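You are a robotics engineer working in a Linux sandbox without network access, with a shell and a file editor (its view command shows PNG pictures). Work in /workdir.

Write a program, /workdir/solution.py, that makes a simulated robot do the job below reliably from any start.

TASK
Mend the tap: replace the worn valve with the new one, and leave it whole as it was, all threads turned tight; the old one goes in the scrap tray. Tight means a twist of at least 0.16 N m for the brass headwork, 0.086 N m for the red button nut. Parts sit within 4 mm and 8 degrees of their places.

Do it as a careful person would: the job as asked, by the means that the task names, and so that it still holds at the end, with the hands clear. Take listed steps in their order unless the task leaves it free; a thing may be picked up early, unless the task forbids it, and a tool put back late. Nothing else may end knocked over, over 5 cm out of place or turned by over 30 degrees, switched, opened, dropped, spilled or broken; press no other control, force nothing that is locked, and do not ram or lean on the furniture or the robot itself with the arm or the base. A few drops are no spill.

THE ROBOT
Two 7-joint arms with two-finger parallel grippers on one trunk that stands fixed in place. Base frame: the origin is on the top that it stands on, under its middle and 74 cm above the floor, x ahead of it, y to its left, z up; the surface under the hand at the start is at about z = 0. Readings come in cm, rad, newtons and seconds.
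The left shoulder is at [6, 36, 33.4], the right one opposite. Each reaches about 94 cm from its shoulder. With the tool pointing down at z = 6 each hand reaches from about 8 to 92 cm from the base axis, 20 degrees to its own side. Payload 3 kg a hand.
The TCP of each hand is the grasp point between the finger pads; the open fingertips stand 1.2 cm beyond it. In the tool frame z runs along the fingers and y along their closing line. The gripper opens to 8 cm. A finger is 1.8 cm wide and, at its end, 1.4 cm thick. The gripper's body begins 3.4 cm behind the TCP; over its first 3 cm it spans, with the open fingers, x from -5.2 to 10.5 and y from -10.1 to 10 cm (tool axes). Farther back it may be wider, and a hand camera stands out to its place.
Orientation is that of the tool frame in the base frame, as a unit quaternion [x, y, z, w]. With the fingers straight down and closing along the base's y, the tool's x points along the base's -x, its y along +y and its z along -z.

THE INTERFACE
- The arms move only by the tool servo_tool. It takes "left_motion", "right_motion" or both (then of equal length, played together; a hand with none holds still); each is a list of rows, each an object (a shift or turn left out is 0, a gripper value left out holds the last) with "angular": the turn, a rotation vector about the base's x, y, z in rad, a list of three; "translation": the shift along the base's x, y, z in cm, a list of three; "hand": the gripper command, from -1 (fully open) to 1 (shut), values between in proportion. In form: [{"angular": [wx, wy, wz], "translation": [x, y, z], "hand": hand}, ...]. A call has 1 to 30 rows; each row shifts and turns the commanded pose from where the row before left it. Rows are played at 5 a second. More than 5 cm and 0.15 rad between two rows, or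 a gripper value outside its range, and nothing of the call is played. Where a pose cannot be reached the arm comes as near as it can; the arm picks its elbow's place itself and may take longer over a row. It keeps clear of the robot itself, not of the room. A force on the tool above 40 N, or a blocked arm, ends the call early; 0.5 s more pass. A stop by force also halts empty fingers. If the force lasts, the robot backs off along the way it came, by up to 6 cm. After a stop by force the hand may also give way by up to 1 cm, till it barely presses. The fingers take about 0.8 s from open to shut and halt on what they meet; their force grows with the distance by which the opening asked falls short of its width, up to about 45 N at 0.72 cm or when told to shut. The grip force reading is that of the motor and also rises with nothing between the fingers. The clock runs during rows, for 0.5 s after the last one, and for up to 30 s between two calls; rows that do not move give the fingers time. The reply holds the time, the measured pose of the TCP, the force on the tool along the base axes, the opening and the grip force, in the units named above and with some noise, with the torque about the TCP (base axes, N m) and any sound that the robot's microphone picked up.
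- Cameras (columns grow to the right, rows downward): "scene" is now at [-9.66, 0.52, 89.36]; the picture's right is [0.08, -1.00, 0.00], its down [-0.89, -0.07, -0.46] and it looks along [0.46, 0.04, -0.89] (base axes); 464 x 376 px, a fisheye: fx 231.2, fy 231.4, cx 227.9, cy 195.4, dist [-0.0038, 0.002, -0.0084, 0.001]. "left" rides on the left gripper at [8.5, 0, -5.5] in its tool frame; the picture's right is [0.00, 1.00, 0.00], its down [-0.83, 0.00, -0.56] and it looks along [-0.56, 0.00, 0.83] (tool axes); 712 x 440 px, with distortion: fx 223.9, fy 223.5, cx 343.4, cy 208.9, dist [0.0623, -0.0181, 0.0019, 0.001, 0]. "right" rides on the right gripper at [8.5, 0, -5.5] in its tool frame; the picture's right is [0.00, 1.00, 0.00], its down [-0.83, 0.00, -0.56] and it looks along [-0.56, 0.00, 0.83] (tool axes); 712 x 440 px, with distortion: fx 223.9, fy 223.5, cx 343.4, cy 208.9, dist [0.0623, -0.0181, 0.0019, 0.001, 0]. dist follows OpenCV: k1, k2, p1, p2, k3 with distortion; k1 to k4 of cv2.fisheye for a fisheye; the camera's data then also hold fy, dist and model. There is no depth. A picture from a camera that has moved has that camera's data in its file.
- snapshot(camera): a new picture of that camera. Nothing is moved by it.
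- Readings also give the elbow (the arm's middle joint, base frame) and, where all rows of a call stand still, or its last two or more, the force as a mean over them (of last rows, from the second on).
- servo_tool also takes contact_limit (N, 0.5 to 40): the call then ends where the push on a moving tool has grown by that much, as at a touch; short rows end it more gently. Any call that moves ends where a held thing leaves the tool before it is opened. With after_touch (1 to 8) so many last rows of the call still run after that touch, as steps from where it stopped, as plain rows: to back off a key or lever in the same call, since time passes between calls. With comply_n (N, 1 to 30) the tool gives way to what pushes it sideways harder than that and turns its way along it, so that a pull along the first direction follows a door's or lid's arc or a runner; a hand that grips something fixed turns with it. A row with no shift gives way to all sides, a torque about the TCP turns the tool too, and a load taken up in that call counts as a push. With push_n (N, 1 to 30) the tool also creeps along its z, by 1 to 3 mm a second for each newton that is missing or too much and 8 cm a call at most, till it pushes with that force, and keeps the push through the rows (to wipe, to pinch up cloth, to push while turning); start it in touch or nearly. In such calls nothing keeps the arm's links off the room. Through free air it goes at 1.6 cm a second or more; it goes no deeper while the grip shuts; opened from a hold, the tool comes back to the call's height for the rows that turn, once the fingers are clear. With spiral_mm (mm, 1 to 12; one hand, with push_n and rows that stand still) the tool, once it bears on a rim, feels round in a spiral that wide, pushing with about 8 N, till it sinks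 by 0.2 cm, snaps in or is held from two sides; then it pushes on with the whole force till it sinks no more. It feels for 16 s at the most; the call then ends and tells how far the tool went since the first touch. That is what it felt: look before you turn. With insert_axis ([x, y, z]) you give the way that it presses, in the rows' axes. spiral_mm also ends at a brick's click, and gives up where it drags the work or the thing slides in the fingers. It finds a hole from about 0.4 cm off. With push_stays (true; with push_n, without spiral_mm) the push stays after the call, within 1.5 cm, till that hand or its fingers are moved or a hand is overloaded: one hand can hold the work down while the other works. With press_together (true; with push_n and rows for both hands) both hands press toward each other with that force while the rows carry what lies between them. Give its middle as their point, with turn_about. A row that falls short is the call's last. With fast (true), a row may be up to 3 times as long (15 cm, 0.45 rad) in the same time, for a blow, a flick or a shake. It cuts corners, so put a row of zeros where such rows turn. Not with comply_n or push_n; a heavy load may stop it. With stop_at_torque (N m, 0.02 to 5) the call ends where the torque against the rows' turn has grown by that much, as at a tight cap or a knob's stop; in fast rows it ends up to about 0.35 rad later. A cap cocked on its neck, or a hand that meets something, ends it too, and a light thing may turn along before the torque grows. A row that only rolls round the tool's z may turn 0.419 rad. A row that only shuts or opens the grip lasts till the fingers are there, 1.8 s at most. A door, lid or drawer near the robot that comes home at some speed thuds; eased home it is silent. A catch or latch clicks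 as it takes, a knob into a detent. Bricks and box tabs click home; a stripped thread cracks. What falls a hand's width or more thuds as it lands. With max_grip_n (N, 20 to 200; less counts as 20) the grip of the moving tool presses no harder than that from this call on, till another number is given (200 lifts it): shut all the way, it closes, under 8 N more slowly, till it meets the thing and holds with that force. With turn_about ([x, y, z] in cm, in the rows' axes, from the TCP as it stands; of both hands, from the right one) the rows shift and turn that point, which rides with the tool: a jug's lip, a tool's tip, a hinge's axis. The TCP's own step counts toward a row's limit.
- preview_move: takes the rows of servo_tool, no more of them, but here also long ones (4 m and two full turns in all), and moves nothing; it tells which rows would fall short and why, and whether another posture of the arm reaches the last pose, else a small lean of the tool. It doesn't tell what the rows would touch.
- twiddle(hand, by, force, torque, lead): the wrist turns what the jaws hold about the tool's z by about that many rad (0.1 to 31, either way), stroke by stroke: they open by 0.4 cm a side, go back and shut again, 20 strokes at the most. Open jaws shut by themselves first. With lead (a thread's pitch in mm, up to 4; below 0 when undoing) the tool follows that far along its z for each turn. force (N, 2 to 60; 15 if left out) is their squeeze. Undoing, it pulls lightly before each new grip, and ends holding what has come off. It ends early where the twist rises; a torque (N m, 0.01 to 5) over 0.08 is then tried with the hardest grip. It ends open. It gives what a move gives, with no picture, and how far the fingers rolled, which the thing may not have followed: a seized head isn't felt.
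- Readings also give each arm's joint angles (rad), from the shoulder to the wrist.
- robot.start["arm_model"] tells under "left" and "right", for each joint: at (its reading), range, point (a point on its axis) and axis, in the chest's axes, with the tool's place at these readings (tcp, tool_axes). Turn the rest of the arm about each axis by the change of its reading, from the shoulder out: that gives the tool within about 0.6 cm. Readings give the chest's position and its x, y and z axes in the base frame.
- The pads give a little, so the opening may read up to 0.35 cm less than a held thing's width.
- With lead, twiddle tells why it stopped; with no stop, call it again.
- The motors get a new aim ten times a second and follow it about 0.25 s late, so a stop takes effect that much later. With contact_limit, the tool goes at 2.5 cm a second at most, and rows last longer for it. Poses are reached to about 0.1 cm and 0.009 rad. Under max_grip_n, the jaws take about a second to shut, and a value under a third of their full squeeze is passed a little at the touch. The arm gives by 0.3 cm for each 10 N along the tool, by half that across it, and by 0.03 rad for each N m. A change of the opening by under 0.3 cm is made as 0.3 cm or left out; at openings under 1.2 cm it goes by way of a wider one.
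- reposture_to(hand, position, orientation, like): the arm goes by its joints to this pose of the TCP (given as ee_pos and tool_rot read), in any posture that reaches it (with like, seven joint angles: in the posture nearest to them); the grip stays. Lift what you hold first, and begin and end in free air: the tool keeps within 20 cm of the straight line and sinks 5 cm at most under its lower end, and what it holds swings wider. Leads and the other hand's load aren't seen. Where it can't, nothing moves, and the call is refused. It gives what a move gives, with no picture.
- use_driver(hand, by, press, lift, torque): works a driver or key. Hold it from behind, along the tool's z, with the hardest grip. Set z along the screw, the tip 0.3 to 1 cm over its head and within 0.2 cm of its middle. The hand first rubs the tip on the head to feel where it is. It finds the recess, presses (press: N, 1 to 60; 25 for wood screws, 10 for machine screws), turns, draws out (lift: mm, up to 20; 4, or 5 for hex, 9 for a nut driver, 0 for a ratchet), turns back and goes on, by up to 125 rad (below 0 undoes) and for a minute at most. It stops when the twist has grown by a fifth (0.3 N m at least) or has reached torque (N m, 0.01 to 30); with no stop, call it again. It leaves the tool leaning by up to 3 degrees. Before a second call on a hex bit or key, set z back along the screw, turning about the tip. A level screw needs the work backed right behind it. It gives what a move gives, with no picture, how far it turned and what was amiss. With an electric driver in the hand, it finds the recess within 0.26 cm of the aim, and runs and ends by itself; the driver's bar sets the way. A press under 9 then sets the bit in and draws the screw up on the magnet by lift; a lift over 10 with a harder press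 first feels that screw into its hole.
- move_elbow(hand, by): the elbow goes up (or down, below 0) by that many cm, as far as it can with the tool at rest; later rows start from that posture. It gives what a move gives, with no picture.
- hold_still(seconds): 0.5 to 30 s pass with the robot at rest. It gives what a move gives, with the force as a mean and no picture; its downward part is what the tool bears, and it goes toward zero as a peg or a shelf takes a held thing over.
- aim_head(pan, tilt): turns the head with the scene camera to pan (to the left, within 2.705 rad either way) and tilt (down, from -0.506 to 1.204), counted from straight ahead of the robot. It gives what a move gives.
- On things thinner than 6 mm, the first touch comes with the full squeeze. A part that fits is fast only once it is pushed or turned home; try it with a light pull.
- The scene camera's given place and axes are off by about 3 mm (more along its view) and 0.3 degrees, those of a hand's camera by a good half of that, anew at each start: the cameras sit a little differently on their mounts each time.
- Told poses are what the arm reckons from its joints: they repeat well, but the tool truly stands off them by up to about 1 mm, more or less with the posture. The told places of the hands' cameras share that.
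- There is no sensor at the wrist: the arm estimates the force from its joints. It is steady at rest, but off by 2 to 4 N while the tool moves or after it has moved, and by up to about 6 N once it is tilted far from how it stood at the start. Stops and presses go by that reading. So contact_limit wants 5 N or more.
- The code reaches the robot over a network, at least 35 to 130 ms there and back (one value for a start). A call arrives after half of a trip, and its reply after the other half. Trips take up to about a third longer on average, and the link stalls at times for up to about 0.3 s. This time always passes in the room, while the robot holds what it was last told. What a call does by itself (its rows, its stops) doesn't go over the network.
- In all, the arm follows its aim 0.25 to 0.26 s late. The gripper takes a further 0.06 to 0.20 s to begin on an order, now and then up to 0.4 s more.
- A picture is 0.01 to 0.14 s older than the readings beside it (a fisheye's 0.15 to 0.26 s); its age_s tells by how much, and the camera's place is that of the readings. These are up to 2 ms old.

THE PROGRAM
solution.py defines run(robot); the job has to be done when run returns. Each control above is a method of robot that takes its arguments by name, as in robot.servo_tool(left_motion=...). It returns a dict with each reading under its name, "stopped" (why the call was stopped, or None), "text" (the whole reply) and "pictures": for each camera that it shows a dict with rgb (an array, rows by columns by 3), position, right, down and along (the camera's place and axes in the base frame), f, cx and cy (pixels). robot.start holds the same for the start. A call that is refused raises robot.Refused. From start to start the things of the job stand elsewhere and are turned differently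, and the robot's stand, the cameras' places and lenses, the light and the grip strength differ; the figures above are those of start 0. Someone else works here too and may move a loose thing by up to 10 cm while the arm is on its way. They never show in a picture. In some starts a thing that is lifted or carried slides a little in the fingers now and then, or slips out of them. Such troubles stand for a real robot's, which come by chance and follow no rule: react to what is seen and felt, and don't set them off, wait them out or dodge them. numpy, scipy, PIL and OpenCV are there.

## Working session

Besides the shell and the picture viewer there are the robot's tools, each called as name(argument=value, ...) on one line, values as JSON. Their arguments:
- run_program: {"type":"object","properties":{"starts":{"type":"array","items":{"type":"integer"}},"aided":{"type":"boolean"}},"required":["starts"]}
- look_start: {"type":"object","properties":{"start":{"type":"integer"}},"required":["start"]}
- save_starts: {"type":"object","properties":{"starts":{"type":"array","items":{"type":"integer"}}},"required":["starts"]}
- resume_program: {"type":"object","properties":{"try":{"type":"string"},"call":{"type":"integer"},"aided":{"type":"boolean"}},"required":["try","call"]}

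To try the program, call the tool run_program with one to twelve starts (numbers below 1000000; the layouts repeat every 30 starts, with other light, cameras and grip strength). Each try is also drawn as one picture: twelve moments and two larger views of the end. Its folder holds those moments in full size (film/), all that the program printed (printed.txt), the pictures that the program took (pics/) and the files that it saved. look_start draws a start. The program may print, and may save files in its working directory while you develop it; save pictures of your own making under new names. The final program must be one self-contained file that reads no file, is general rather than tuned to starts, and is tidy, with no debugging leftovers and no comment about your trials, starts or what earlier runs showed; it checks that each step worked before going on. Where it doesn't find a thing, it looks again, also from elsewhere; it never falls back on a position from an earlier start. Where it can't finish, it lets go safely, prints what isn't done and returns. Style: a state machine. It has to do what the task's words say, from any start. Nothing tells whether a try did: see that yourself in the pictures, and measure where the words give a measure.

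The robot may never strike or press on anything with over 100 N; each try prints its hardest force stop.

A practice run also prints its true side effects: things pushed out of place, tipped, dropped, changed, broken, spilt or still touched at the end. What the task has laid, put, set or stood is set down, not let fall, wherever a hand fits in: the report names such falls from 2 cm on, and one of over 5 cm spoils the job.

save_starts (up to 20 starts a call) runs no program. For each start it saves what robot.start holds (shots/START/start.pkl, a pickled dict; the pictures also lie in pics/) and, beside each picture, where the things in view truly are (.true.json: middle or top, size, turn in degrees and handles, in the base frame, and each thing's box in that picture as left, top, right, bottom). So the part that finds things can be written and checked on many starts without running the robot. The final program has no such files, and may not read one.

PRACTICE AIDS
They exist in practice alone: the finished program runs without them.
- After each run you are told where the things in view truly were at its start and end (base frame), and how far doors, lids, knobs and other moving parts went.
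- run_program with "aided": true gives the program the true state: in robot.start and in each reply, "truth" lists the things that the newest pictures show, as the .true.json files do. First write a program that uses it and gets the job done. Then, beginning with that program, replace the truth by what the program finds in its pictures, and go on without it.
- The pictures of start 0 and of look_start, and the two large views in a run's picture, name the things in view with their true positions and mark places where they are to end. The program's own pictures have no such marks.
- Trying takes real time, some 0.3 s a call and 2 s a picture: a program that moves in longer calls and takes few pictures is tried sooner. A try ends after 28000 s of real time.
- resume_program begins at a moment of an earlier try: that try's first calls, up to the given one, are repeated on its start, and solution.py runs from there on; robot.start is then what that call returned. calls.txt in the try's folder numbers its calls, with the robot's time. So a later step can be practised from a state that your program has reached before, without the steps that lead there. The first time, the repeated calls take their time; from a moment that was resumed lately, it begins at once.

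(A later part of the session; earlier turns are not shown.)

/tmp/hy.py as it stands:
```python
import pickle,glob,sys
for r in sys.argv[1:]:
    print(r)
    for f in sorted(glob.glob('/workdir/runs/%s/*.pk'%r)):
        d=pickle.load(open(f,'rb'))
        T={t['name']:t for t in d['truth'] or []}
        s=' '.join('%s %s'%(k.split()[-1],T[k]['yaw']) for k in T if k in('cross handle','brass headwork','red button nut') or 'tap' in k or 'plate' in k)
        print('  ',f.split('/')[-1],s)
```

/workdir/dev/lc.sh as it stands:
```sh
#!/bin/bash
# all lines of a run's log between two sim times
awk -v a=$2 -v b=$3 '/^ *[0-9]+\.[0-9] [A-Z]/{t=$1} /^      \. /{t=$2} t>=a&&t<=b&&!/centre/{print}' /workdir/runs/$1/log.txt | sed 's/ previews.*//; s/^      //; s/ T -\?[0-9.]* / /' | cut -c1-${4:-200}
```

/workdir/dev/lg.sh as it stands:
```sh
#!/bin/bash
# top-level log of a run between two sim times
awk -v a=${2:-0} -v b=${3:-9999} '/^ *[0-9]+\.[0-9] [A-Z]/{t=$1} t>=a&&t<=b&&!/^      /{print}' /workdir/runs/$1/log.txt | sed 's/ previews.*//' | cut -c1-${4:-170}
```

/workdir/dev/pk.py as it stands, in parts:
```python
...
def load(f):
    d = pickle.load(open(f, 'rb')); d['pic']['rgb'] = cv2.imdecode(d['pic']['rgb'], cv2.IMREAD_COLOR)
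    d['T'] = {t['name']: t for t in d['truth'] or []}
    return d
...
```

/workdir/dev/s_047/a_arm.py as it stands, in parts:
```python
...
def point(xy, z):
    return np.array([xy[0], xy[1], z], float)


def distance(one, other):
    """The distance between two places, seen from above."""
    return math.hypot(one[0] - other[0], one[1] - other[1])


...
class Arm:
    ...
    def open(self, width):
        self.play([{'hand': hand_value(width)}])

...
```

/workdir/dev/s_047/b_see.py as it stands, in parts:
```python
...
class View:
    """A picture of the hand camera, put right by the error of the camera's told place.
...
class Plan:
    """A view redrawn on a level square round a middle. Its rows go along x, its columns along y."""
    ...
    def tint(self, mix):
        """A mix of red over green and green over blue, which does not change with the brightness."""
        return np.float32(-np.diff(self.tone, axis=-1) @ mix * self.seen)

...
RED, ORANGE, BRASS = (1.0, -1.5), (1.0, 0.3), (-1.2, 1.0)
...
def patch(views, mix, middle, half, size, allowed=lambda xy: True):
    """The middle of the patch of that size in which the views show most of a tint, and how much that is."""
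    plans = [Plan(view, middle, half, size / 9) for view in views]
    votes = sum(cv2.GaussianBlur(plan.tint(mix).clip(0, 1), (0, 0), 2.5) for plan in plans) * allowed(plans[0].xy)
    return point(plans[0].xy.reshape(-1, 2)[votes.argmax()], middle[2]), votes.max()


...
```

run_program(starts=[139,133,136,140,141,142], aided=true)

```text
start 139: the program ran to its end; ended at 826 s after 532 calls; force stops 0; side effects: none; picture: runs/048_start139/film.png
truly, at the start (base frame, cm): pillar tap middle [20.4, 2.8, 4.8], turned -48.0 degrees; new valve middle [27.0, 32.0, 2.6], turned -90.0 degrees; bell cover middle [21.5, 3.8, 11.0], turned -48.0 degrees; cross handle middle [21.5, 3.8, 14.4], turned -48.0 degrees; scrap top [30.0, -21.4, 0.4], turned -113.0 degrees; orange t-shirt middle [59.3, 8.9, 3.6], its own corners (two of the hem, then the upper outer ends) [[51.4, 8.5, 0.5], [58.6, 9.3, 0.5], [64.2, -0.9, 0.5], [53.8, 16.6, 0.5]], the middle of its top edge [67.7, 6.6, 0.9], 21% lying open; white washing tub middle [59.0, 8.0, 4.5], turned -90.0 degrees; tap leaflet middle [47.5, 46.1, 13.3], turned -90.0 degrees
truly, at the end (base frame, cm): pillar tap middle [20.4, 2.8, 4.8], turned -48.0 degrees; new valve middle [21.5, 3.7, 9.8], turned -90.0 degrees; bell cover middle [21.6, 3.8, 11.0], turned -76.0 degrees; cross handle middle [21.5, 3.8, 14.4], turned -48.0 degrees; worn valve middle [31.6, -20.8, 2.1], turned -48.0 degrees; scrap top [30.0, -21.4, 0.4], turned -113.0 degrees; scrap tray middle [30.0, -21.4, 1.3], turned -113.0 degrees; tap leaflet middle [47.5, 46.1, 13.3], turned -90.0 degrees
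The tap is mended and the worn valve is in the scrap tray.

start 133: the program ran to its end; ended at 820 s after 535 calls; force stops 0; side effects: none; picture: runs/048_start133/film.png
truly, at the start (base frame, cm): pillar tap middle [19.9, 17.8, 4.8], turned -66.0 degrees; new valve middle [27.0, 37.0, 2.6], turned -90.0 degrees; bell cover middle [21.2, 18.4, 11.0], turned -66.0 degrees; black spindle collar middle [21.2, 18.4, 13.1], turned -66.0 degrees; cross handle middle [21.2, 18.4, 14.4], turned -66.0 degrees; red button nut middle [21.2, 18.4, 15.6], turned -66.0 degrees; scrap top [28.3, -14.8, 0.4], turned -109.0 degrees; orange t-shirt middle [59.3, 13.9, 3.6], its own corners (two of the hem, then the upper outer ends) [[51.4, 13.5, 0.5], [58.6, 14.3, 0.5], [64.2, 4.1, 0.5], [53.8, 21.6, 0.5]], the middle of its top edge [67.7, 11.6, 0.9], 21% lying open; white washing tub middle [59.0, 13.0, 4.5], turned -90.0 degrees; tap leaflet middle [48.9, 52.7, 13.3], turned -85.0 degrees; spares board middle [27.0, 37.0, 0.5], turned -90.0 degrees
truly, at the end (base frame, cm): pillar tap middle [19.9, 17.8, 4.8], turned -66.0 degrees; new valve middle [21.2, 18.5, 9.8], turned -90.0 degrees; bell cover middle [21.2, 18.5, 11.0], turned -71.0 degrees; black spindle collar middle [21.2, 18.4, 13.1], turned -66.0 degrees; cross handle middle [21.2, 18.4, 14.4], turned -79.0 degrees; red button nut middle [21.2, 18.4, 15.6], turned 101.0 degrees; worn valve middle [29.7, -13.8, 2.1], turned -67.0 degrees; scrap top [28.2, -14.8, 0.4], turned -109.0 degrees; scrap tray middle [28.2, -14.8, 1.3], turned -109.0 degrees; tap leaflet middle [48.9, 52.7, 13.3], turned -85.0 degrees
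The tap is mended and the worn valve is in the scrap tray.

start 136: the program ran to its end; ended at 870 s after 818 calls; force stops 1, the hardest at 42 N; side effects: none; picture: runs/048_start136/film.png
truly, at the start (base frame, cm): pillar tap middle [17.2, 7.3, 4.8], turned -74.0 degrees; bell cover middle [18.7, 7.7, 11.0], turned -74.0 degrees; cross handle middle [18.7, 7.7, 14.4], turned -74.0 degrees; scrap top [23.1, -24.5, 0.4], turned -100.0 degrees; tap leaflet middle [42.5, 43.6, 13.3], turned -90.0 degrees; orange t-shirt middle [54.3, 3.9, 3.6], its own corners (two of the hem, then the upper outer ends) [[46.4, 3.5, 0.5], [53.6, 4.3, 0.5], [59.2, -5.9, 0.5], [48.8, 11.6, 0.5]], the middle of its top edge [62.7, 1.6, 0.9], 21% lying open; white washing tub middle [54.0, 3.0, 4.5], turned -90.0 degrees; spares board middle [22.3, 26.9, 0.5], turned -88.0 degrees
truly, at the end (base frame, cm): pillar tap middle [17.2, 7.2, 4.8], turned -75.0 degrees; bell cover middle [18.7, 7.7, 11.0], turned -76.0 degrees; cross handle middle [18.7, 7.7, 14.4], turned 15.0 degrees; worn valve middle [25.4, -23.0, 2.1], turned -163.0 degrees; scrap top [23.1, -24.5, 0.4], turned -100.0 degrees; tap leaflet middle [42.5, 43.6, 13.3], turned -90.0 degrees; scrap tray middle [23.1, -24.5, 1.3], turned -100.0 degrees; orange t-shirt middle [54.3, 3.9, 3.6], its own corners (two of the hem, then the upper outer ends) [[46.4, 3.5, 0.5], [53.6, 4.3, 0.5], [59.2, -5.9, 0.5], [48.8, 11.6, 0.5]], the middle of its top edge [62.7, 1.6, 0.9], 21% lying open; white washing tub middle [54.0, 3.0, 4.5], turned -90.0 degrees
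worn valve: the hand cannot get there
The tap is mended and the worn valve is in the scrap tray.

start 140: the program ran to its end; ended at 867 s after 610 calls; force stops 0; side effects: none; picture: runs/048_start140/film.png
truly, at the start (base frame, cm): pillar tap middle [22.7, 12.1, 4.8], turned -126.0 degrees; new valve middle [23.3, 30.4, 1.9], turned -23.0 degrees; bell cover middle [23.9, 11.2, 11.0], turned -126.0 degrees; cross handle middle [23.9, 11.2, 14.4], turned -126.0 degrees; scrap top [25.1, -17.0, 0.4], turned -85.0 degrees; tap leaflet middle [43.3, 53.4, 13.3], turned -88.0 degrees; orange t-shirt middle [54.3, 13.9, 3.6], its own corners (two of the hem, then the upper outer ends) [[46.4, 13.5, 0.5], [53.6, 14.3, 0.5], [59.2, 4.1, 0.5], [48.8, 21.6, 0.5]], the middle of its top edge [62.7, 11.6, 0.9], 21% lying open; white washing tub middle [54.0, 13.0, 4.5], turned -90.0 degrees; spares board middle [22.0, 37.0, 0.5], turned -90.0 degrees
truly, at the end (base frame, cm): pillar tap middle [22.7, 12.1, 4.8], turned -126.0 degrees; new valve middle [23.9, 11.3, 9.8], turned -55.0 degrees; bell cover middle [23.9, 11.2, 11.0], turned -127.0 degrees; black spindle collar middle [23.9, 11.3, 13.1], turned -127.0 degrees; cross handle middle [23.9, 11.3, 14.4], turned -128.0 degrees; red button nut middle [23.9, 11.2, 15.6], turned -46.0 degrees; worn valve middle [26.4, -16.4, 2.1], turned -126.0 degrees; scrap top [25.1, -17.0, 0.4], turned -85.0 degrees; tap leaflet middle [43.3, 53.4, 13.3], turned -88.0 degrees; scrap tray middle [25.1, -17.0, 1.3], turned -85.0 degrees
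new valve: stopped in row 11 (right hand): the force on the tool changed by as much as was asked; the commanded pose now lies on the row's line, as far along as the tool got
The tap is mended and the worn valve is in the scrap tray.

start 141: the program ran to its end; ended at 1157 s after 853 calls; force stops 1, the hardest at 40 N; side effects: none; picture: runs/048_start141/film.png
truly, at the start (base frame, cm): pillar tap middle [22.7, 7.3, 4.8], turned -128.0 degrees; bell cover middle [23.9, 6.4, 11.0], turned -128.0 degrees; cross handle middle [23.9, 6.4, 14.4], turned -128.0 degrees; scrap top [31.1, -16.5, 0.4], turned -95.0 degrees; orange t-shirt middle [59.3, 13.9, 3.6], its own corners (two of the hem, then the upper outer ends) [[51.4, 13.5, 0.5], [58.6, 14.3, 0.5], [64.2, 4.1, 0.5], [53.8, 21.6, 0.5]], the middle of its top edge [67.7, 11.6, 0.9], 21% lying open; white washing tub middle [59.0, 13.0, 4.5], turned -90.0 degrees; tap leaflet middle [47.0, 52.0, 13.3], turned -90.0 degrees
truly, at the end (base frame, cm): pillar tap middle [22.7, 7.3, 4.8], turned -128.0 degrees; new valve middle [24.5, 28.3, 0.7], turned -6.0 degrees; bell cover middle [28.1, 22.4, 1.5], turned -128.0 degrees; black spindle collar middle [36.1, -1.6, 0.6], turned -126.0 degrees; cross handle middle [47.1, -16.7, 0.7], turned -158.0 degrees; brass headwork middle [43.2, -27.6, 3.3], turned 179.0 degrees; red button nut middle [33.9, 18.3, 0.6], turned -20.0 degrees; worn valve middle [32.8, -16.1, 2.1], turned -128.0 degrees; scrap top [31.1, -16.5, 0.4], turned -95.0 degrees; scrap tray middle [31.1, -16.5, 1.3], turned -95.0 degrees; tap leaflet middle [47.0, 52.0, 13.3], turned -90.0 degrees
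new valve: looking for it
red button nut: looking for it
new valve: it is not between the fingers
new valve: it is not between the fingers
new valve: it is not between the fingers
new valve: looking for it
spindle collar: looking for it
new valve: looking for it
new valve: it is not between the fingers
new valve: it is not between the fingers
new valve: it is not between the fingers
new valve: it is not between the fingers
new valve: it is not between the fingers
new valve: it is not between the fingers
new valve: it is not between the fingers
Not done: the new valve is not fitted, the brass headwork is not fitted, the bell cover is not fitted, the spindle collar is not fitted, the cross handle is not fitted, the red button nut is not fitted

start 142: the program ran to its end; ended at 1058 s after 771 calls; force stops 0; side effects: none; picture: runs/048_start142/film.png
truly, at the start (base frame, cm): pillar tap middle [21.8, 10.9, 4.8], turned -61.0 degrees; new valve middle [22.0, 42.0, 2.6], turned -90.0 degrees; bell cover middle [23.1, 11.6, 11.0], turned -61.0 degrees; cross handle middle [23.1, 11.6, 14.4], turned -61.0 degrees; scrap top [26.4, -11.9, 0.4], turned -75.0 degrees; tap leaflet middle [44.3, 58.3, 13.3], turned -87.0 degrees; orange t-shirt middle [54.3, 18.9, 3.6], its own corners (two of the hem, then the upper outer ends) [[46.4, 18.5, 0.5], [53.6, 19.3, 0.5], [59.2, 9.1, 0.5], [48.8, 26.6, 0.5]], the middle of its top edge [62.7, 16.6, 0.9], 21% lying open; white washing tub middle [54.0, 18.0, 4.5], turned -90.0 degrees; spares board middle [22.0, 42.0, 0.5], turned -90.0 degrees
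truly, at the end (base frame, cm): pillar tap middle [21.8, 10.9, 4.8], turned -61.0 degrees; new valve middle [23.1, 11.6, 9.8], turned -121.0 degrees; bell cover middle [23.0, 11.6, 11.0], turned -99.0 degrees; cross handle middle [23.0, 11.6, 14.4], turned 118.0 degrees; red button nut middle [23.1, 11.6, 15.6], turned 40.0 degrees; worn valve middle [27.6, -10.9, 2.1], turned -61.0 degrees; scrap top [26.4, -11.9, 0.4], turned -75.0 degrees; scrap tray middle [26.4, -11.9, 1.3], turned -75.0 degrees; tap leaflet middle [44.3, 58.3, 13.3], turned -87.0 degrees
cross handle: stopped in row 4 (right hand): the held thing left the tool; the commanded pose is now the measured one
cross handle: it is not between the fingers
cross handle: it is not between the fingers
The tap is mended and the worn valve is in the scrap tray.
```

```bash
cd /workdir; dev/lg.sh 048_start141 340 700 | cut -c1-150; ls runs/048_start141/*.pk | sed -n 10,30p | xargs -n1 basename | tr '\n' ' '
```

```text
 374.0 FIND bell cover
   first_in_reach [22.2, 21.1, 9.5] yaw 3.35 lean 0.00
   examine [28.1, 22.4] -> [28.2, 22.4, 1.5] yaw 0 tilt 0 score 0.63 | true [28.1, 22.4, 1.5] yaw -128.0 tilt 0
 377.9 FIND red button nut
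   first_in_reach [28.2, 17.1, 8.6] yaw 3.35 lean 0.00
   examine [34.1, 18.4] -> None | true [34.1, 18.5, 0.6] yaw -52.0 tilt 0
   first_in_reach [23.26, 23.69, 8.6] yaw 4.38 lean 0.00
   first_in_reach [24.43, 29.59, 8.6] yaw 2.81 lean 0.00
   first_in_reach [26.6, 30.64, 10.3] yaw 0.45 lean 0.40
   examine [25.2, 29.4] -> [24.54, 30.34, 0.9] yaw 269 tilt 90 score 0.39 | true [34.1, 18.5, 0.6] yaw -52.0 tilt 0
   first_in_reach [37.69, 9.52, 10.9] yaw 0.44 lean 0.00
   first_in_reach [33.18, 6.95, 10.9] yaw 2.01 lean 0.00
   first_in_reach [33.18, 6.95, 10.9] yaw 3.58 lean 0.00
   examine [32.3, 7.0] -> None | true [34.1, 18.5, 0.6] yaw -52.0 tilt 0
   first_in_reach [26.36, 29.35, 9.5] yaw 3.58 lean 0.00
   first_in_reach [31.99, 32.55, 9.5] yaw 2.01 lean 0.00
   first_in_reach [31.99, 32.55, 9.5] yaw 0.44 lean 0.00
   examine [31.8, 31.9] -> None | true [34.1, 18.5, 0.6] yaw -52.0 tilt 0
   first_in_reach [42.97, -9.2, 9.0] yaw 0.44 lean 0.00
   first_in_reach [36.78, -11.56, 9.0] yaw 2.01 lean 0.00
   first_in_reach [36.78, -11.56, 9.0] yaw 3.58 lean 0.00
   examine [37.5, -11.8] -> None | true [34.1, 18.5, 0.6] yaw -52.0 tilt 0 (old)
   first_in_reach [52.91, -2.48, 12.88] yaw 2.40 lean 0.00
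   first_in_reach [50.21, -2.42, 10.38] yaw 0.83 lean 0.00
   TROUBLE in first_in_reach : the hand cannot get there
   examine [52.9, -2.5] -> None | true [34.1, 18.5, 0.6] yaw -52.0 tilt 0
   first_in_reach [19.66, 12.36, 10.9] yaw 0.83 lean 0.00
   first_in_reach [13.55, 7.09, 10.9] yaw 2.41 lean 0.00
   first_in_reach [13.55, 7.09, 10.9] yaw 3.98 lean 0.00
   examine [15.6, 7.9] -> None | true [34.1, 18.5, 0.6] yaw -52.0 tilt 0 (old)
   first_in_reach [7.16, 7.43, 8.6] yaw 3.58 lean 0.00
   first_in_reach [15.18, 11.1, 10.9] yaw 2.01 lean 0.00
   first_in_reach [15.18, 11.1, 10.9] yaw 0.44 lean 0.00
   examine [12.6, 10.0] -> None | true [34.1, 18.5, 0.6] yaw -52.0 tilt 0
   first_in_reach [26.01, 20.24, 10.9] yaw 0.44 lean 0.00
   first_in_reach [20.69, 16.58, 10.9] yaw 2.01 lean 0.00
   first_in_reach [20.69, 16.58, 10.9] yaw 3.58 lean 0.00
   examine [20.6, 17.7] -> None | true [34.1, 18.5, 0.6] yaw -52.0 tilt 0
 533.1 FIND bell cover
   first_in_reach [22.78, 19.83, 9.5] yaw 3.58 lean 0.00
   examine [28.2, 22.4] -> [28.18, 22.4, 1.5] yaw 1 tilt 0 score 0.53 | true [28.1, 22.4, 1.5] yaw -128.0 tilt 0
 537.3 FIND new valve
   first_in_reach [28.21, 17.86, 9.65] yaw 3.19 lean 0.00
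   examine [34.2, 18.2] -> [34.17, 18.08, 1.65] yaw 4 tilt 0 score 0.53 | true [24.5, 28.3, 0.7] yaw -6.0 tilt 107
 539.5 PICK new valve
   first_in_reach [34.17, 18.08, 2.9] yaw 3.14 lean 0.00
   TROUBLE in pick : it is not between the fingers
 548.4 RECOVER new valve
 556.0 FIND new valve
   first_in_reach [28.17, 18.08, 9.65] yaw 3.14 lean 0.00
   examine [34.2, 18.1] -> [34.02, 18.44, 1.65] yaw 1 tilt 0 score 0.51 | true [24.5, 28.3, 0.7] yaw -6.0 tilt 107
 559.7 FETCH new valve
   first_in_reach [34.02, 18.44, 1.33] yaw 2.62 lean 0.00
 574.5 SET_DOWN new valve
   first_in_reach [34.07, 17.36, 1.32] yaw 2.62 lean 0.00
 590.1 FIND new valve
   first_in_reach [28.87, 20.36, 9.65] yaw 2.62 lean 0.00
   examine [34.1, 17.4] -> [34.03, 17.5, 1.65] yaw 0 tilt 0 score 0.51 | true [24.5, 28.3, 0.7] yaw -6.0 tilt 107
 592.0 PICK new valve
   first_in_reach [34.03, 17.5, 2.9] yaw 2.55 lean 0.00
   TROUBLE in pick : it is not between the fingers
 601.3 RECOVER new valve
 608.9 FIND new valve
   first_in_reach [29.04, 20.83, 9.65] yaw 2.55 lean 0.00
   examine [34.0, 17.5] -> [34.02, 17.43, 1.65] yaw 3 tilt 0 score 0.54 | true [24.5, 28.3, 0.7] yaw -6.0 tilt 107
 612.8 FETCH new valve
   first_in_reach [34.02, 17.43, 1.33] yaw 2.62 lean 0.00
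 627.4 SET_DOWN new valve
   first_in_reach [36.07, 17.36, 1.32] yaw 2.09 lean 0.00
 643.2 FIND new valve
   first_in_reach [33.07, 22.55, 9.65] yaw 2.09 lean 0.00
   examine [36.1, 17.4] -> [36.03, 17.21, 1.65] yaw 1 tilt 0 score 0.56 | true [24.5, 28.3, 0.7] yaw -6.0 tilt 107
 645.6 PICK new valve
   first_in_reach [36.03, 17.21, 2.9] yaw 0.98 lean 0.00
   TROUBLE in pick : it is not between the fingers
 656.1 RECOVER new valve
 663.8 FIND new valve
   first_in_reach [39.34, 22.21, 9.65] yaw 0.99 lean 0.00
   examine [36.0, 17.2] -> [36.24, 17.2, 1.65] yaw -1 tilt 0 score 0.50 | true [24.5, 28.3, 0.7] yaw -6.0 tilt 107
 667.9 FETCH new valve
   first_in_reach [36.24, 17.2, 1.33] yaw -0.52 lean 0.00
 684.5 SET_DOWN new valve
   first_in_reach [34.07, 18.36, 1.32] yaw 0.52 lean 0.00
010_find_valve.pk 011_find_valve.pk 012_find_valve.pk 013_find_valve.pk 014_find_valve.pk 015_find_valve.pk 016_find_valve.pk 017_find_valve.pk 018_find_valve.pk 019_find_cover.pk 020_find_nut.pk 021_find_nut.pk 022_find_nut.pk 023_find_nut.pk 024_find_nut.pk 025_find_nut.pk 026_find_nut.pk 027_find_nut.pk 028_find_nut.pk 029_find_nut.pk 030_find_nut.pk 
```

```bash
cd /workdir; python3 /tmp/hy.py 048_start133 | tail -16; dev/lg.sh 048_start133 400 540
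```

```text
   007_aim_nut.pk tap -66.0 handle -66.0 nut -66.0 leaflet -85.0
   008_take_handle.pk tap -66.0 handle -66.0 headwork -66.0 nut 3.0 leaflet -85.0
   009_set_down_valve.pk tap -66.0 handle -96.0 headwork -96.0 nut 3.0 leaflet -85.0
   010_find_valve.pk tap -66.0 handle -96.0 nut 3.0 leaflet -85.0
   011_find_valve.pk tap -66.0 handle -96.0 nut 3.0 leaflet -85.0
   012_find_headwork.pk tap -66.0 handle -96.0 headwork -96.0 nut 3.0 leaflet -85.0
   013_fit_headwork.pk tap -66.0 handle -96.0 headwork -97.0 nut 3.0 leaflet -85.0
   014_fit_headwork.pk tap -66.0 handle -96.0 headwork -81.0 nut 3.0 leaflet -85.0
   015_tighten_headwork_headwork.pk tap -66.0 handle -96.0 headwork -79.0 nut 3.0 leaflet -85.0
   016_tighten_headwork_headwork.pk tap -66.0 handle -96.0 headwork -79.0 nut 3.0 leaflet -85.0
   017_find_cover.pk tap -66.0 handle -96.0 nut 3.0 leaflet -85.0
   018_find_collar.pk tap -66.0 handle -96.0 nut 3.0 leaflet -85.0
   019_find_handle.pk tap -66.0 handle -96.0 nut 3.0 leaflet -85.0
   020_find_nut.pk tap -66.0 handle -79.0 nut 3.0 leaflet -85.0
   021_fit_nut.pk tap -66.0 handle -79.0 nut 80.0 leaflet -85.0
   022_find_valve.pk tap -66.0 handle -79.0 nut 101.0 leaflet -85.0
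 400.6 FIND brass headwork
   first_in_reach [39.95, -9.95, 11.35] yaw 1.96 lean 0.00
   examine [42.2, -15.5] -> [42.39, -15.55, 3.35] yaw 84 tilt 0 score 0.60 | true [42.3, -15.5, 3.3] yaw -96.0 tilt 0
 404.9 PICK brass headwork
   first_in_reach [42.39, -15.55, 3.6] yaw 1.96 lean 0.00
 427.9 FIT brass headwork
   in hand [42.63, -15.58, 4.85] yaw 82 tilt 0 score 0.09 expected 84
   first_in_reach [21.29, 18.42, 12.94] yaw 4.08 lean 0.00
   contact [21.2, 18.4, 12.8] yaw -81.0 tilt 0 wanted 24 axis [21.29, 18.42]
 437.5 SCREW brass headwork
 481.3 TIGHTEN_HEADWORK brass headwork
   feel foot-seat -0.01
   first_in_reach [23.2, 24.11, 16.25] yaw 1.25 lean 0.00
   see_on_tap [21.3, 18.4, 12.25] yaw 100 tilt 0 score 0.58 | true [21.2, 18.4, 12.3] yaw -79.0 tilt 0
   feel foot-seat -0.04
   first_in_reach [23.2, 24.11, 16.25] yaw 1.25 lean 0.00
   see_on_tap [21.29, 18.42, 12.25] yaw 101 tilt 0 score 0.57 | true [21.2, 18.4, 12.3] yaw -79.0 tilt 0
```

```bash
cd /workdir; dev/lg.sh 048_start141 0 376 | cut -c1-150 | tail -42; dev/lc.sh 048_start133 404 445 150 | sed 's/stopped in.*/S/'
```

```text
  45.5 UNSCREW red button nut
 116.1 SET_DOWN red button nut
   first_in_reach [34.07, 18.36, 1.54] yaw 3.37 lean 0.00
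 129.6 TAKE cross handle
   first_in_reach [18.1, 5.04, 18.35] yaw 3.37 lean 0.00
   see_on_tap [24.0, 6.41, 14.35] yaw 52 tilt 0 score 0.65 | true [23.9, 6.4, 14.4] yaw -128.0 tilt 0
   feel foot-seat -0.01
 145.4 SET_DOWN cross handle
   first_in_reach [47.07, -16.64, 1.38] yaw 2.74 lean 0.00
 159.7 TAKE spindle collar
   feel foot-seat -0.05
 173.4 SET_DOWN spindle collar
   first_in_reach [34.07, -3.64, 1.4] yaw 2.74 lean 0.00
 186.8 TAKE bell cover
   feel foot-seat -0.01
 201.0 SET_DOWN bell cover
   first_in_reach [28.07, 22.36, 2.8] yaw 2.74 lean 0.00
 220.8 TAKE brass headwork
   feel foot-seat -0.03
 234.3 UNSCREW brass headwork
 283.2 SET_DOWN brass headwork
   first_in_reach [43.07, -27.64, 3.41] yaw 2.33 lean 0.00
 304.2 TAKE worn valve
   feel foot-seat -0.03
 318.4 SET_DOWN worn valve
   first_in_reach [32.04, -15.44, 3.3] yaw 2.33 lean 0.00
   first_in_reach [32.79, -16.07, 3.3] yaw 2.33 lean 0.00
 332.3 FIND worn valve
   first_in_reach [28.67, -11.7, 10.05] yaw 2.33 lean 0.00
   examine [32.8, -16.1] -> [32.8, -16.09, 2.05] yaw -2 tilt 0 score 0.78 | true [32.8, -16.1, 2.1] yaw -128.0 tilt 0
 334.7 FIND new valve
   first_in_reach [26.88, 36.19, 10.55] yaw 2.33 lean 0.00
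   examine [31.0, 31.8] -> None | true [24.5, 28.3, 0.7] yaw -6.0 tilt 107
   first_in_reach [29.51, 31.97, 9.65] yaw 0.60 lean 0.00
   first_in_reach [24.45, 28.16, 9.65] yaw 2.17 lean 0.00
   first_in_reach [24.45, 28.16, 9.65] yaw 3.74 lean 0.00
   examine [24.6, 28.6] -> [24.59, 28.26, 0.77] yaw 266 tilt 107 score 0.48 | true [24.5, 28.3, 0.7] yaw -6.0 tilt 107
   first_in_reach [28.29, 17.11, 9.65] yaw 3.35 lean 0.00
   examine [34.2, 18.3] -> [34.2, 18.16, 1.65] yaw 4 tilt 0 score 0.50 | true [24.5, 28.3, 0.7] yaw -6.0 tilt 107
 374.0 FIND bell cover
   first_in_reach [22.2, 21.1, 9.5] yaw 3.35 lean 0.00
   examine [28.1, 22.4] -> [28.2, 22.4, 1.5] yaw 0 tilt 0 score 0.63 | true [28.1, 22.4, 1.5] yaw -128.0 tilt 0
.  404.1 servo 10 [-1.0]  [39.94, -10.01, 13.49] F [-1.3, -0.1, 0.7] w 8.0 q [0.5, 0.0, 0.1, 2.6, -0.0, 0.5, -1.3] 
.  404.9 servo 1   [39.9, -9.97, 11.32] F [-1.1, -0.9, -0.6] w 8.0 q [0.5, 0.1, 0.1, 2.6, -0.0, 0.4, -1.3] 
find_part 1 [42.38, -15.55, 3.35] yaw 85 tilt 0 score 0.61
find_part 1 [42.39, -15.55, 3.35] yaw 84 tilt 0 score 0.60
   examine [42.2, -15.5] -> [42.39, -15.55, 3.35] yaw 84 tilt 0 score 0.60 | true [42.3, -15.5, 3.3] yaw -96.0 tilt 0
 404.9 PICK brass headwork
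   first_in_reach [42.39, -15.55, 3.6] yaw 1.96 lean 0.00
.  409.7 servo 2 [0.125]  [42.27, -15.47, 8.95] F [-0.9, -1.5, 0.4] w 3.6 q [0.4, 0.1, 0.1, 2.7, -0.0, 0.3, -1.4] 
.  410.5 servo 1   [42.45, -15.54, 9.06] F [-0.8, -0.9, -0.2] w 3.6 q [0.4, 0.1, 0.1, 2.7, -0.0, 0.3, -1.4] 
.  412.0 servo 1   [42.52, -15.62, 8.36] F [-0.9, -1.1, 0.3] w 3.6 q [0.4, 0.2, 0.1, 2.7, -0.0, 0.3, -1.4] 
.  414.6 servo 10  {'contact_limit': 9} [42.51, -15.61, 3.7] F [-1.0, 0.1, 1.5] w 3.6 q [0.4, 0.3, 0.0, 2.6, -0.1, 0.2, -1.4] 
.  415.4 servo 1   [42.48, -15.6, 3.81] F [-1.0, -0.4, 1.5] w 3.6 q [0.4, 0.3, 0.0, 2.6, -0.1, 0.2, -1.4] 
.  416.6 servo 1 [0.44999999999999996]  [42.46, -15.62, 3.84] F [-1.6, 1.1, 0.9] w 2.2 q [0.5, 0.3, 0.0, 2.6, -0.0, 0.2, -1.4] 
.  418.1 servo 5  {'contact_limit': 6} [42.43, -15.64, 3.43] F [-0.1, 0.5, 1.9] w 2.2 q [0.5, 0.3, 0.0, 2.6, -0.0, 0.2, -1.4] S
.  419.3 servo 1 [1.0] {'max_grip_n': 22} [42.48, -15.6, 3.42] F [-0.4, 0.1, 1.9] w 1.8 q [0.5, 0.3, 0.0, 2.6, -0.0, 0.2, -1.4] 
.  420.6 servo 1 [0.125]  [42.47, -15.6, 3.41] F [-0.9, -0.3, 2.2] w 3.5 q [0.5, 0.3, 0.0, 2.6, -0.0, 0.2, -1.4] 
.  422.0 servo 4   [42.46, -15.64, 3.48] F [-1.2, -0.2, -0.1] w 3.5 q [0.1, 0.4, 0.3, 2.6, -0.5, 0.2, -2.7] 
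.  422.8 servo 1   [42.48, -15.64, 3.63] F [-1.7, 0.1, 0.2] w 3.5 q [0.1, 0.4, 0.3, 2.6, -0.5, 0.2, -2.7] 
.  424.0 servo 1 [0.44999999999999996]  [42.48, -15.64, 3.62] F [-1.6, 0.3, 0.3] w 2.23 q [0.1, 0.4, 0.3, 2.6, -0.5, 0.2, -2.7] 
.  425.4 servo 5  {'contact_limit': 6} [42.47, -15.62, 3.44] F [-1.6, 0.6, 0.9] w 2.23 q [0.1, 0.4, 0.3, 2.6, -0.5, 0.2, -2.7] S
.  426.6 servo 1 [1.0] {'max_grip_n': 22} [42.47, -15.61, 3.45] F [-1.3, 0.3, 0.9] w 1.8 q [0.1, 0.4, 0.3, 2.6, -0.5, 0.2, -2.7] 
.  427.9 servo 3   [42.43, -15.64, 4.86] F [-1.2, 0.3, -1.1] w 1.8 q [0.1, 0.3, 0.3, 2.6, -0.5, 0.2, -2.7] 
 427.9 FIT brass headwork
   in hand [42.63, -15.58, 4.85] yaw 82 tilt 0 score 0.09 expected 84
   first_in_reach [21.29, 18.42, 12.94] yaw 4.08 lean 0.00
.  429.6 servo 4   [42.38, -15.61, 15.91] F [-0.8, 0.1, 0.0] w 1.8 q [-0.1, -0.1, 0.6, 2.7, 0.1, 0.5, -3.1] 
.  432.6 servo 12   [21.39, 18.36, 15.96] F [-0.8, -3.5, -1.3] w 1.8 q [0.5, 0.4, 0.8, 2.1, -0.5, 0.7, -2.5] 
.  433.4 servo 1   [21.37, 18.33, 15.34] F [-1.7, -2.8, -1.6] w 1.8 q [0.5, 0.4, 0.8, 2.2, -0.5, 0.7, -2.5] 
.  437.5 servo 20  {'contact_limit': 6} [21.28, 18.42, 13.1] F [-4.1, 0.6, -0.1] w 1.71 q [0.5, 0.5, 0.8, 2.1, -0.5, 0.7, -2.4] S
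   contact [21.2, 18.4, 12.8] yaw -81.0 tilt 0 wanted 24 axis [21.29, 18.42]
 437.5 SCREW brass headwork
.  441.4 servo 12  {'push_n': 4} [21.28, 18.44, 12.95] F [-7.5, -1.0, 1.9] w 1.71 q [1.3, 0.4, 0.0, 2.2, -0.0, 0.6, 1.8] 
.  442.6 servo 1 [1.0] {'max_grip_n': 200} [21.28, 18.43, 12.95] F [-5.4, 1.2, 1.3] w 1.67 q [1.3, 0.4, 0.0, 2.2, -0.0, 0.6, 1.8] 
.  443.4 servo 1   [21.28, 18.43, 12.95] F [-5.4, 1.3, 1.1] w 1.67 q [1.3, 0.4, 0.0, 2.2, -0.0, 0.6, 1.8] 
.  445.0 servo 7  {'contact_limit': 8} [21.28, 18.43, 12.95] F [-5.0, 2.6, -1.4] w 1.67 q [1.3, 0.4, 0.0, 2.2, -0.0, 0.6, 1.8] S
```

```bash
cd /workdir; cat > /tmp/mm.py <<'E'
import pickle,glob,sys,cv2,numpy as np
r=sys.argv[1]; ims=[]
for n in sys.argv[2:]:
    f=glob.glob('/workdir/runs/%s/%03d_*.pk'%(r,int(n)))[0]
    im=cv2.imdecode(pickle.load(open(f,'rb'))['pic']['rgb'],1)[:,:,::-1].copy()
    cv2.putText(im,f.split('/')[-1],(5,20),0,0.6,(0,0,255),2); ims.append(im)
while len(ims)%2: ims.append(ims[0]*0)
cv2.imwrite('/tmp/m.png',np.vstack([np.hstack(ims[i:i+2]) for i in range(0,len(ims),2)]))
E
python3 /tmp/mm.py 048_start141 1 3 12 13 16 20
```

```text
(no output)
```

View /tmp/m.png

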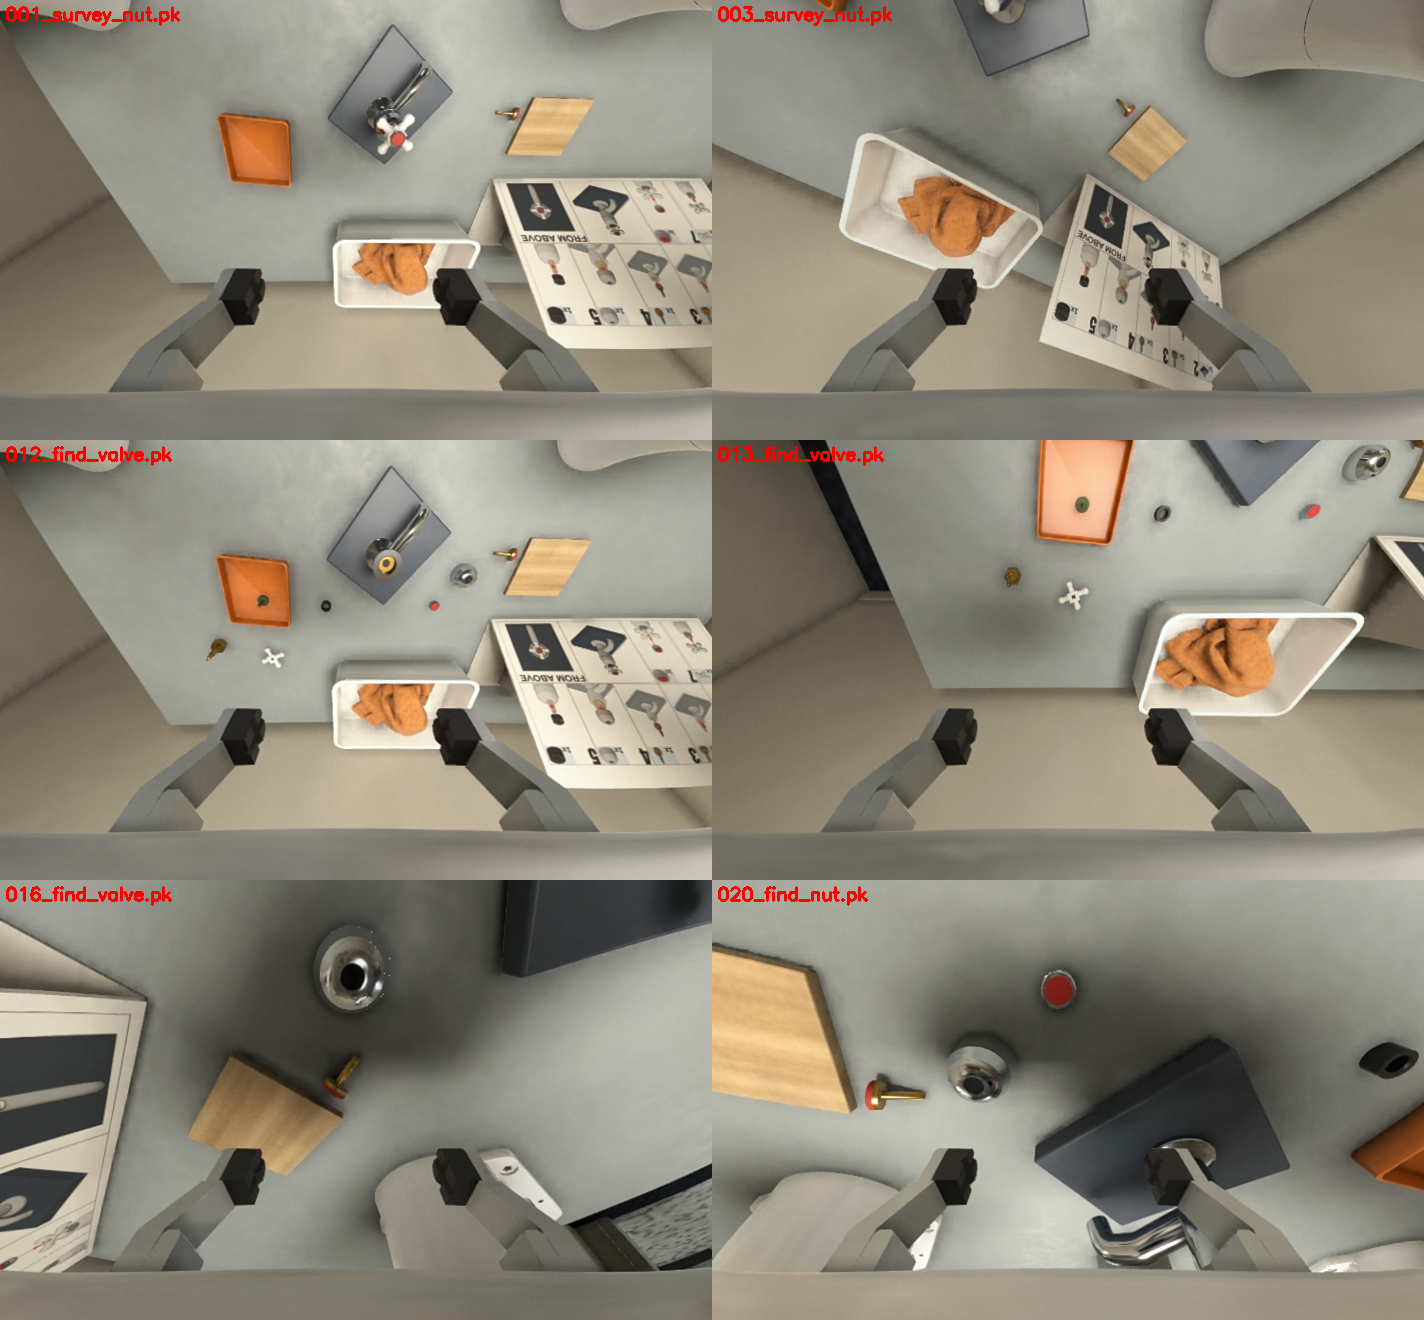

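```bash
cd /workdir; cat /tmp/v4.py; nproc; ls runs | awk -F_ '{print $1}' | uniq -c | tail -22 | tr '\n' ' '; ls shots | wc -l
```

```text
exec(open('/workdir/dev/base.py').read())
class A(Arm):
    def __init__(s): s.side='right'; s.pose=Pose(REST,0.5)
def job(room,part):
    j=Job.__new__(Job); j.room=room; j.arm=A(); j.part=part; j.tries=Counter(); return j
P=lambda ps,n=3:[(r2(p.pos),round(float(p.yaw),2),round(float(p.lean),2)) for p in ps[:n]]
def room_of(run):
    fs=sorted(glob.glob(R+run+'/*.pk')); d=load(fs[8]); err=d['error']
    earlier=[View(load(f)['pic'],err) for f in fs if 'survey' in f]
    room=Room(); room.tap=Place(*d['tap']); room.see_rest(earlier); room.see_tray(earlier,[35,0],45); return room
2
      5 027       5 028       8 029       6 030       6 031      11 032       8 033       8 034       2 035       6 036       1 037       1 038       1 039       6 040       6 041      10 042       2 043       1 044       1 045       2 046      10 047       6 048 30
```

```bash
cd /workdir; cat dev/base.py; cat > /tmp/br.py <<'E'
exec(open('/tmp/v4.py').read())
seen=set()
for r in sorted(glob.glob(R+'0[34][0-9]_start*')):
    fs=sorted(glob.glob(r+'/*.pk'))
    if len(fs)<9: continue
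    n=int(r.split('start')[-1])
    d=load(fs[8]); d0=load(fs[2])
    if n in seen or not d0['truth'] or 'new valve' not in d0['known']: continue
    seen.add(n)
    t=d0['known']['new valve']; b=d0['known'].get('spares board')
    views=[View(load(f)['pic'],d['error']) for f in fs if 'survey' in f]
    near=np.array(b['centre'][:2])
    m,v=patch(views,BRASS,point(near,1.2),10,1.8)
    print(n,n%30,t['centre'],t.get('tilt'),'off board %.1f'%distance(near,t['centre']),'err %.1f v %.2f'%(distance(m,t['centre']),v))
E
python3 /tmp/br.py
```

```text
import sys, time; sys.path.insert(0,'/workdir/dev')
for _f in ('a_arm','b_see','c_things','d_room','e_job'): exec(compile(open('/workdir/dev/s/%s.py'%_f).read(),_f,'exec'))
from pk import load, mont, proj, crop, glob
R='/workdir/runs/'
def r2(v,n=2): return np.round(np.asarray(v,float),n).tolist()
def show(p): return p and '%s yaw %d tilt %d score %.2f' % (r2(p.middle), math.degrees(p.yaw), math.degrees(p.tilt), p.score)
def overlay(view, outline, half=60, sc=2.2, gamma=0.7):
    u,v,_=view.pixels(outline); c=np.array([u.mean(),v.mean()])
    M=np.array([[sc,0,half*sc-c[0]*sc],[0,sc,half*sc-c[1]*sc]])
    im=cv2.warpAffine(view.picture['rgb'],M,(int(2*half*sc),)*2,flags=cv2.INTER_CUBIC); im=((im/255)**gamma*255).astype(np.uint8)
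    for a,b in zip(u.mean(1),v.mean(1)):
        x,y=M@[a,b,1]; 
        if 0<=x<im.shape[1]-1 and 0<=y<im.shape[0]-1: im[int(round(y)),int(round(x))]=(0,255,0)
    return im
PARTS={'nut':NUT,'handle':HANDLE,'collar':COLLAR,'cover':COVER,'headwork':HEADWORK,'valve':NEW_VALVE}
TRUE={'nut': 'red button nut', 'handle': 'cross handle', 'collar': 'black spindle collar', 'cover': 'bell cover', 'headwork': 'brass headwork', 'valve': 'new valve', 'worn': 'worn valve'}
31 1 [22.0, 37.0, 2.6] 0 off board 0.0 err 0.0 v 0.88
34 4 [22.7, 35.0, 2.6] 0 off board 0.0 err 0.3 v 0.87
37 7 [22.4, 36.5, 2.6] 0 off board 0.0 err 0.3 v 0.87
38 8 [27.0, 42.0, 2.6] 0 off board 0.0 err 0.3 v 0.92
42 12 [22.0, 37.0, 2.6] 0 off board 0.0 err 0.2 v 0.82
47 17 [22.0, 32.0, 2.6] 0 off board 0.0 err 0.2 v 0.90
53 23 [17.5, 25.8, 2.6] 0 off board 0.0 err 0.0 v 0.89
15 15 [32.0, 37.0, 2.6] 0 off board 0.0 err 0.3 v 0.71
16 16 [22.3, 26.9, 2.6] 0 off board 0.0 err 0.0 v 0.83
19 19 [27.0, 32.0, 2.6] 0 off board 0.0 err 0.0 v 0.85
20 20 [23.3, 30.4, 1.9] 33 off board 6.7 err 0.6 v 0.64
21 21 [24.5, 28.3, 0.7] 107 off board 8.8 err 0.2 v 0.31
22 22 [22.0, 42.0, 2.6] 0 off board 0.0 err 0.2 v 0.91
24 24 [27.0, 32.3, 2.6] 0 off board 0.0 err 0.2 v 0.69
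25 25 [27.0, 27.0, 2.6] 0 off board 0.0 err 0.0 v 1.34
27 27 [27.4, 41.7, 2.6] 0 off board 0.0 err 0.4 v 0.80
9 9 [22.0, 37.0, 2.6] 0 off board 0.0 err 0.0 v 0.95
43 13 [27.0, 37.0, 2.6] 0 off board 0.0 err 0.2 v 0.83
60 0 [27.3, 26.7, 2.6] 0 off board 0.0 err 0.0 v 1.25
61 1 [22.0, 37.0, 2.6] 0 off board 0.0 err 0.0 v 0.89
62 2 [27.0, 42.0, 2.6] 0 off board 0.0 err 0.0 v 0.83
63 3 [27.7, 30.8, 1.7] 0 off board 7.5 err 0.6 v 0.85
64 4 [22.7, 35.0, 2.6] 0 off board 0.0 err 0.2 v 0.85
65 5 [22.0, 37.0, 2.6] 0 off board 0.0 err 0.2 v 0.84
66 6 [22.0, 32.0, 2.6] 0 off board 0.0 err 0.2 v 0.97
67 7 [22.4, 36.5, 2.6] 0 off board 0.0 err 0.0 v 0.88
68 8 [27.0, 42.0, 2.6] 0 off board 0.0 err 0.2 v 0.87
69 9 [22.0, 37.0, 2.6] 0 off board 0.0 err 0.2 v 0.81
70 10 [32.0, 32.0, 2.6] 0 off board 0.0 err 0.2 v 1.08
71 11 [27.5, 41.2, 2.6] 0 off board 0.0 err 0.3 v 0.76
72 12 [22.0, 37.0, 2.6] 0 off board 0.0 err 0.0 v 0.99
73 13 [27.0, 37.0, 2.6] 0 off board 0.0 err 0.2 v 0.71
74 14 [22.0, 42.0, 2.6] 0 off board 0.0 err 0.2 v 0.91
75 15 [32.0, 37.0, 2.6] 0 off board 0.0 err 0.2 v 0.83
102 12 [22.0, 37.0, 2.6] 0 off board 0.0 err 0.2 v 0.81
103 13 [27.0, 37.0, 2.6] 0 off board 0.0 err 0.0 v 0.85
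39 9 [22.0, 37.0, 2.6] 0 off board 0.0 err 0.2 v 0.93
120 0 [27.3, 26.7, 2.6] 0 off board 0.0 err 0.2 v 1.39
128 8 [27.0, 42.0, 2.6] 0 off board 0.0 err 0.2 v 0.82
130 10 [32.0, 32.0, 2.6] 0 off board 0.0 err 0.3 v 1.20
131 11 [27.5, 41.2, 2.6] 0 off board 0.0 err 0.3 v 0.85
132 12 [22.0, 37.0, 2.6] 0 off board 0.0 err 0.2 v 0.80
133 13 [27.0, 37.0, 2.6] 0 off board 0.0 err 0.2 v 0.87
134 14 [22.0, 42.0, 2.6] 0 off board 0.0 err 0.2 v 0.87
135 15 [32.0, 37.0, 2.6] 0 off board 0.0 err 0.2 v 0.86
136 16 [22.3, 26.9, 2.6] 0 off board 0.0 err 0.0 v 0.93
137 17 [22.0, 32.0, 2.6] 0 off board 0.0 err 0.3 v 0.84
138 18 [22.0, 32.0, 2.6] 0 off board 0.0 err 0.2 v 0.72
139 19 [27.0, 32.0, 2.6] 0 off board 0.0 err 0.0 v 0.87
140 20 [23.3, 30.4, 1.9] 33 off board 6.7 err 0.6 v 0.67
141 21 [24.5, 28.3, 0.7] 107 off board 8.8 err 7.3 v 0.30
142 22 [22.0, 42.0, 2.6] 0 off board 0.0 err 0.2 v 0.97
```

```bash
cd /workdir; cat > /tmp/br2.py <<'E'
exec(open('/tmp/v4.py').read())
seen=set(); res={}
def votes(plans,kind):
    out=0
    for p in plans:
        t=p.tint(BRASS).clip(0,1)
        if 'red' in kind: t=np.maximum(t,p.tint(RED).clip(0,1))
        if 'sq' in kind: t=t*t
        v=cv2.GaussianBlur(t,(0,0),2.5)
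        if 'dog' in kind: v=v-cv2.GaussianBlur(t,(0,0),6)
        out=out+v
    return out
for r in sorted(glob.glob(R+'0[34][0-9]_start*')):
    fs=sorted(glob.glob(r+'/*.pk'))
    if len(fs)<9: continue
    n=int(r.split('start')[-1])
    d=load(fs[8]); d0=load(fs[2])
    if n in seen or not d0['truth'] or 'new valve' not in d0['known']: continue
    seen.add(n)
    t=d0['known']['new valve']; b=d0['known'].get('spares board')
    views=[View(load(f)['pic'],d['error']) for f in fs if 'survey' in f]
    plans=[Plan(v,point(b['centre'],1.2),10,0.2) for v in views]
    far=np.linalg.norm(plans[0].xy-t['centre'][:2],axis=-1)
    for kind in ('plain','sq','dog','dog sq','red sq','red dog sq'):
        v=votes(plans,kind); res.setdefault(kind,[]).append((round(float(v[far<1.5].max()/v[far>3].max()),2),n))
for k,v in res.items(): print(k,sorted(v)[:8])
E
python3 /tmp/br2.py
```

```text
plain [(0.99, 141), (1.51, 21), (2.44, 135), (2.62, 75), (2.76, 19), (2.78, 142), (2.9, 139), (2.91, 136)]
sq [(2.17, 141), (3.41, 21), (6.34, 142), (7.25, 68), (7.32, 38), (8.23, 27), (8.61, 22), (9.14, 128)]
dog [(2.21, 141), (4.61, 21), (8.12, 135), (8.94, 75), (9.08, 136), (9.41, 139), (9.68, 133), (10.32, 20)]
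dog sq [(5.03, 141), (7.88, 21), (22.5, 60), (25.51, 68), (25.74, 142), (31.04, 135), (33.49, 38), (35.21, 9)]
red sq [(0.35, 24), (0.4, 73), (0.44, 71), (0.59, 43), (0.6, 133), (0.64, 103), (0.68, 131), (0.78, 70)]
red dog sq [(0.42, 24), (0.46, 71), (0.46, 73), (0.62, 133), (0.64, 43), (0.7, 103), (0.7, 131), (0.8, 70)]
```

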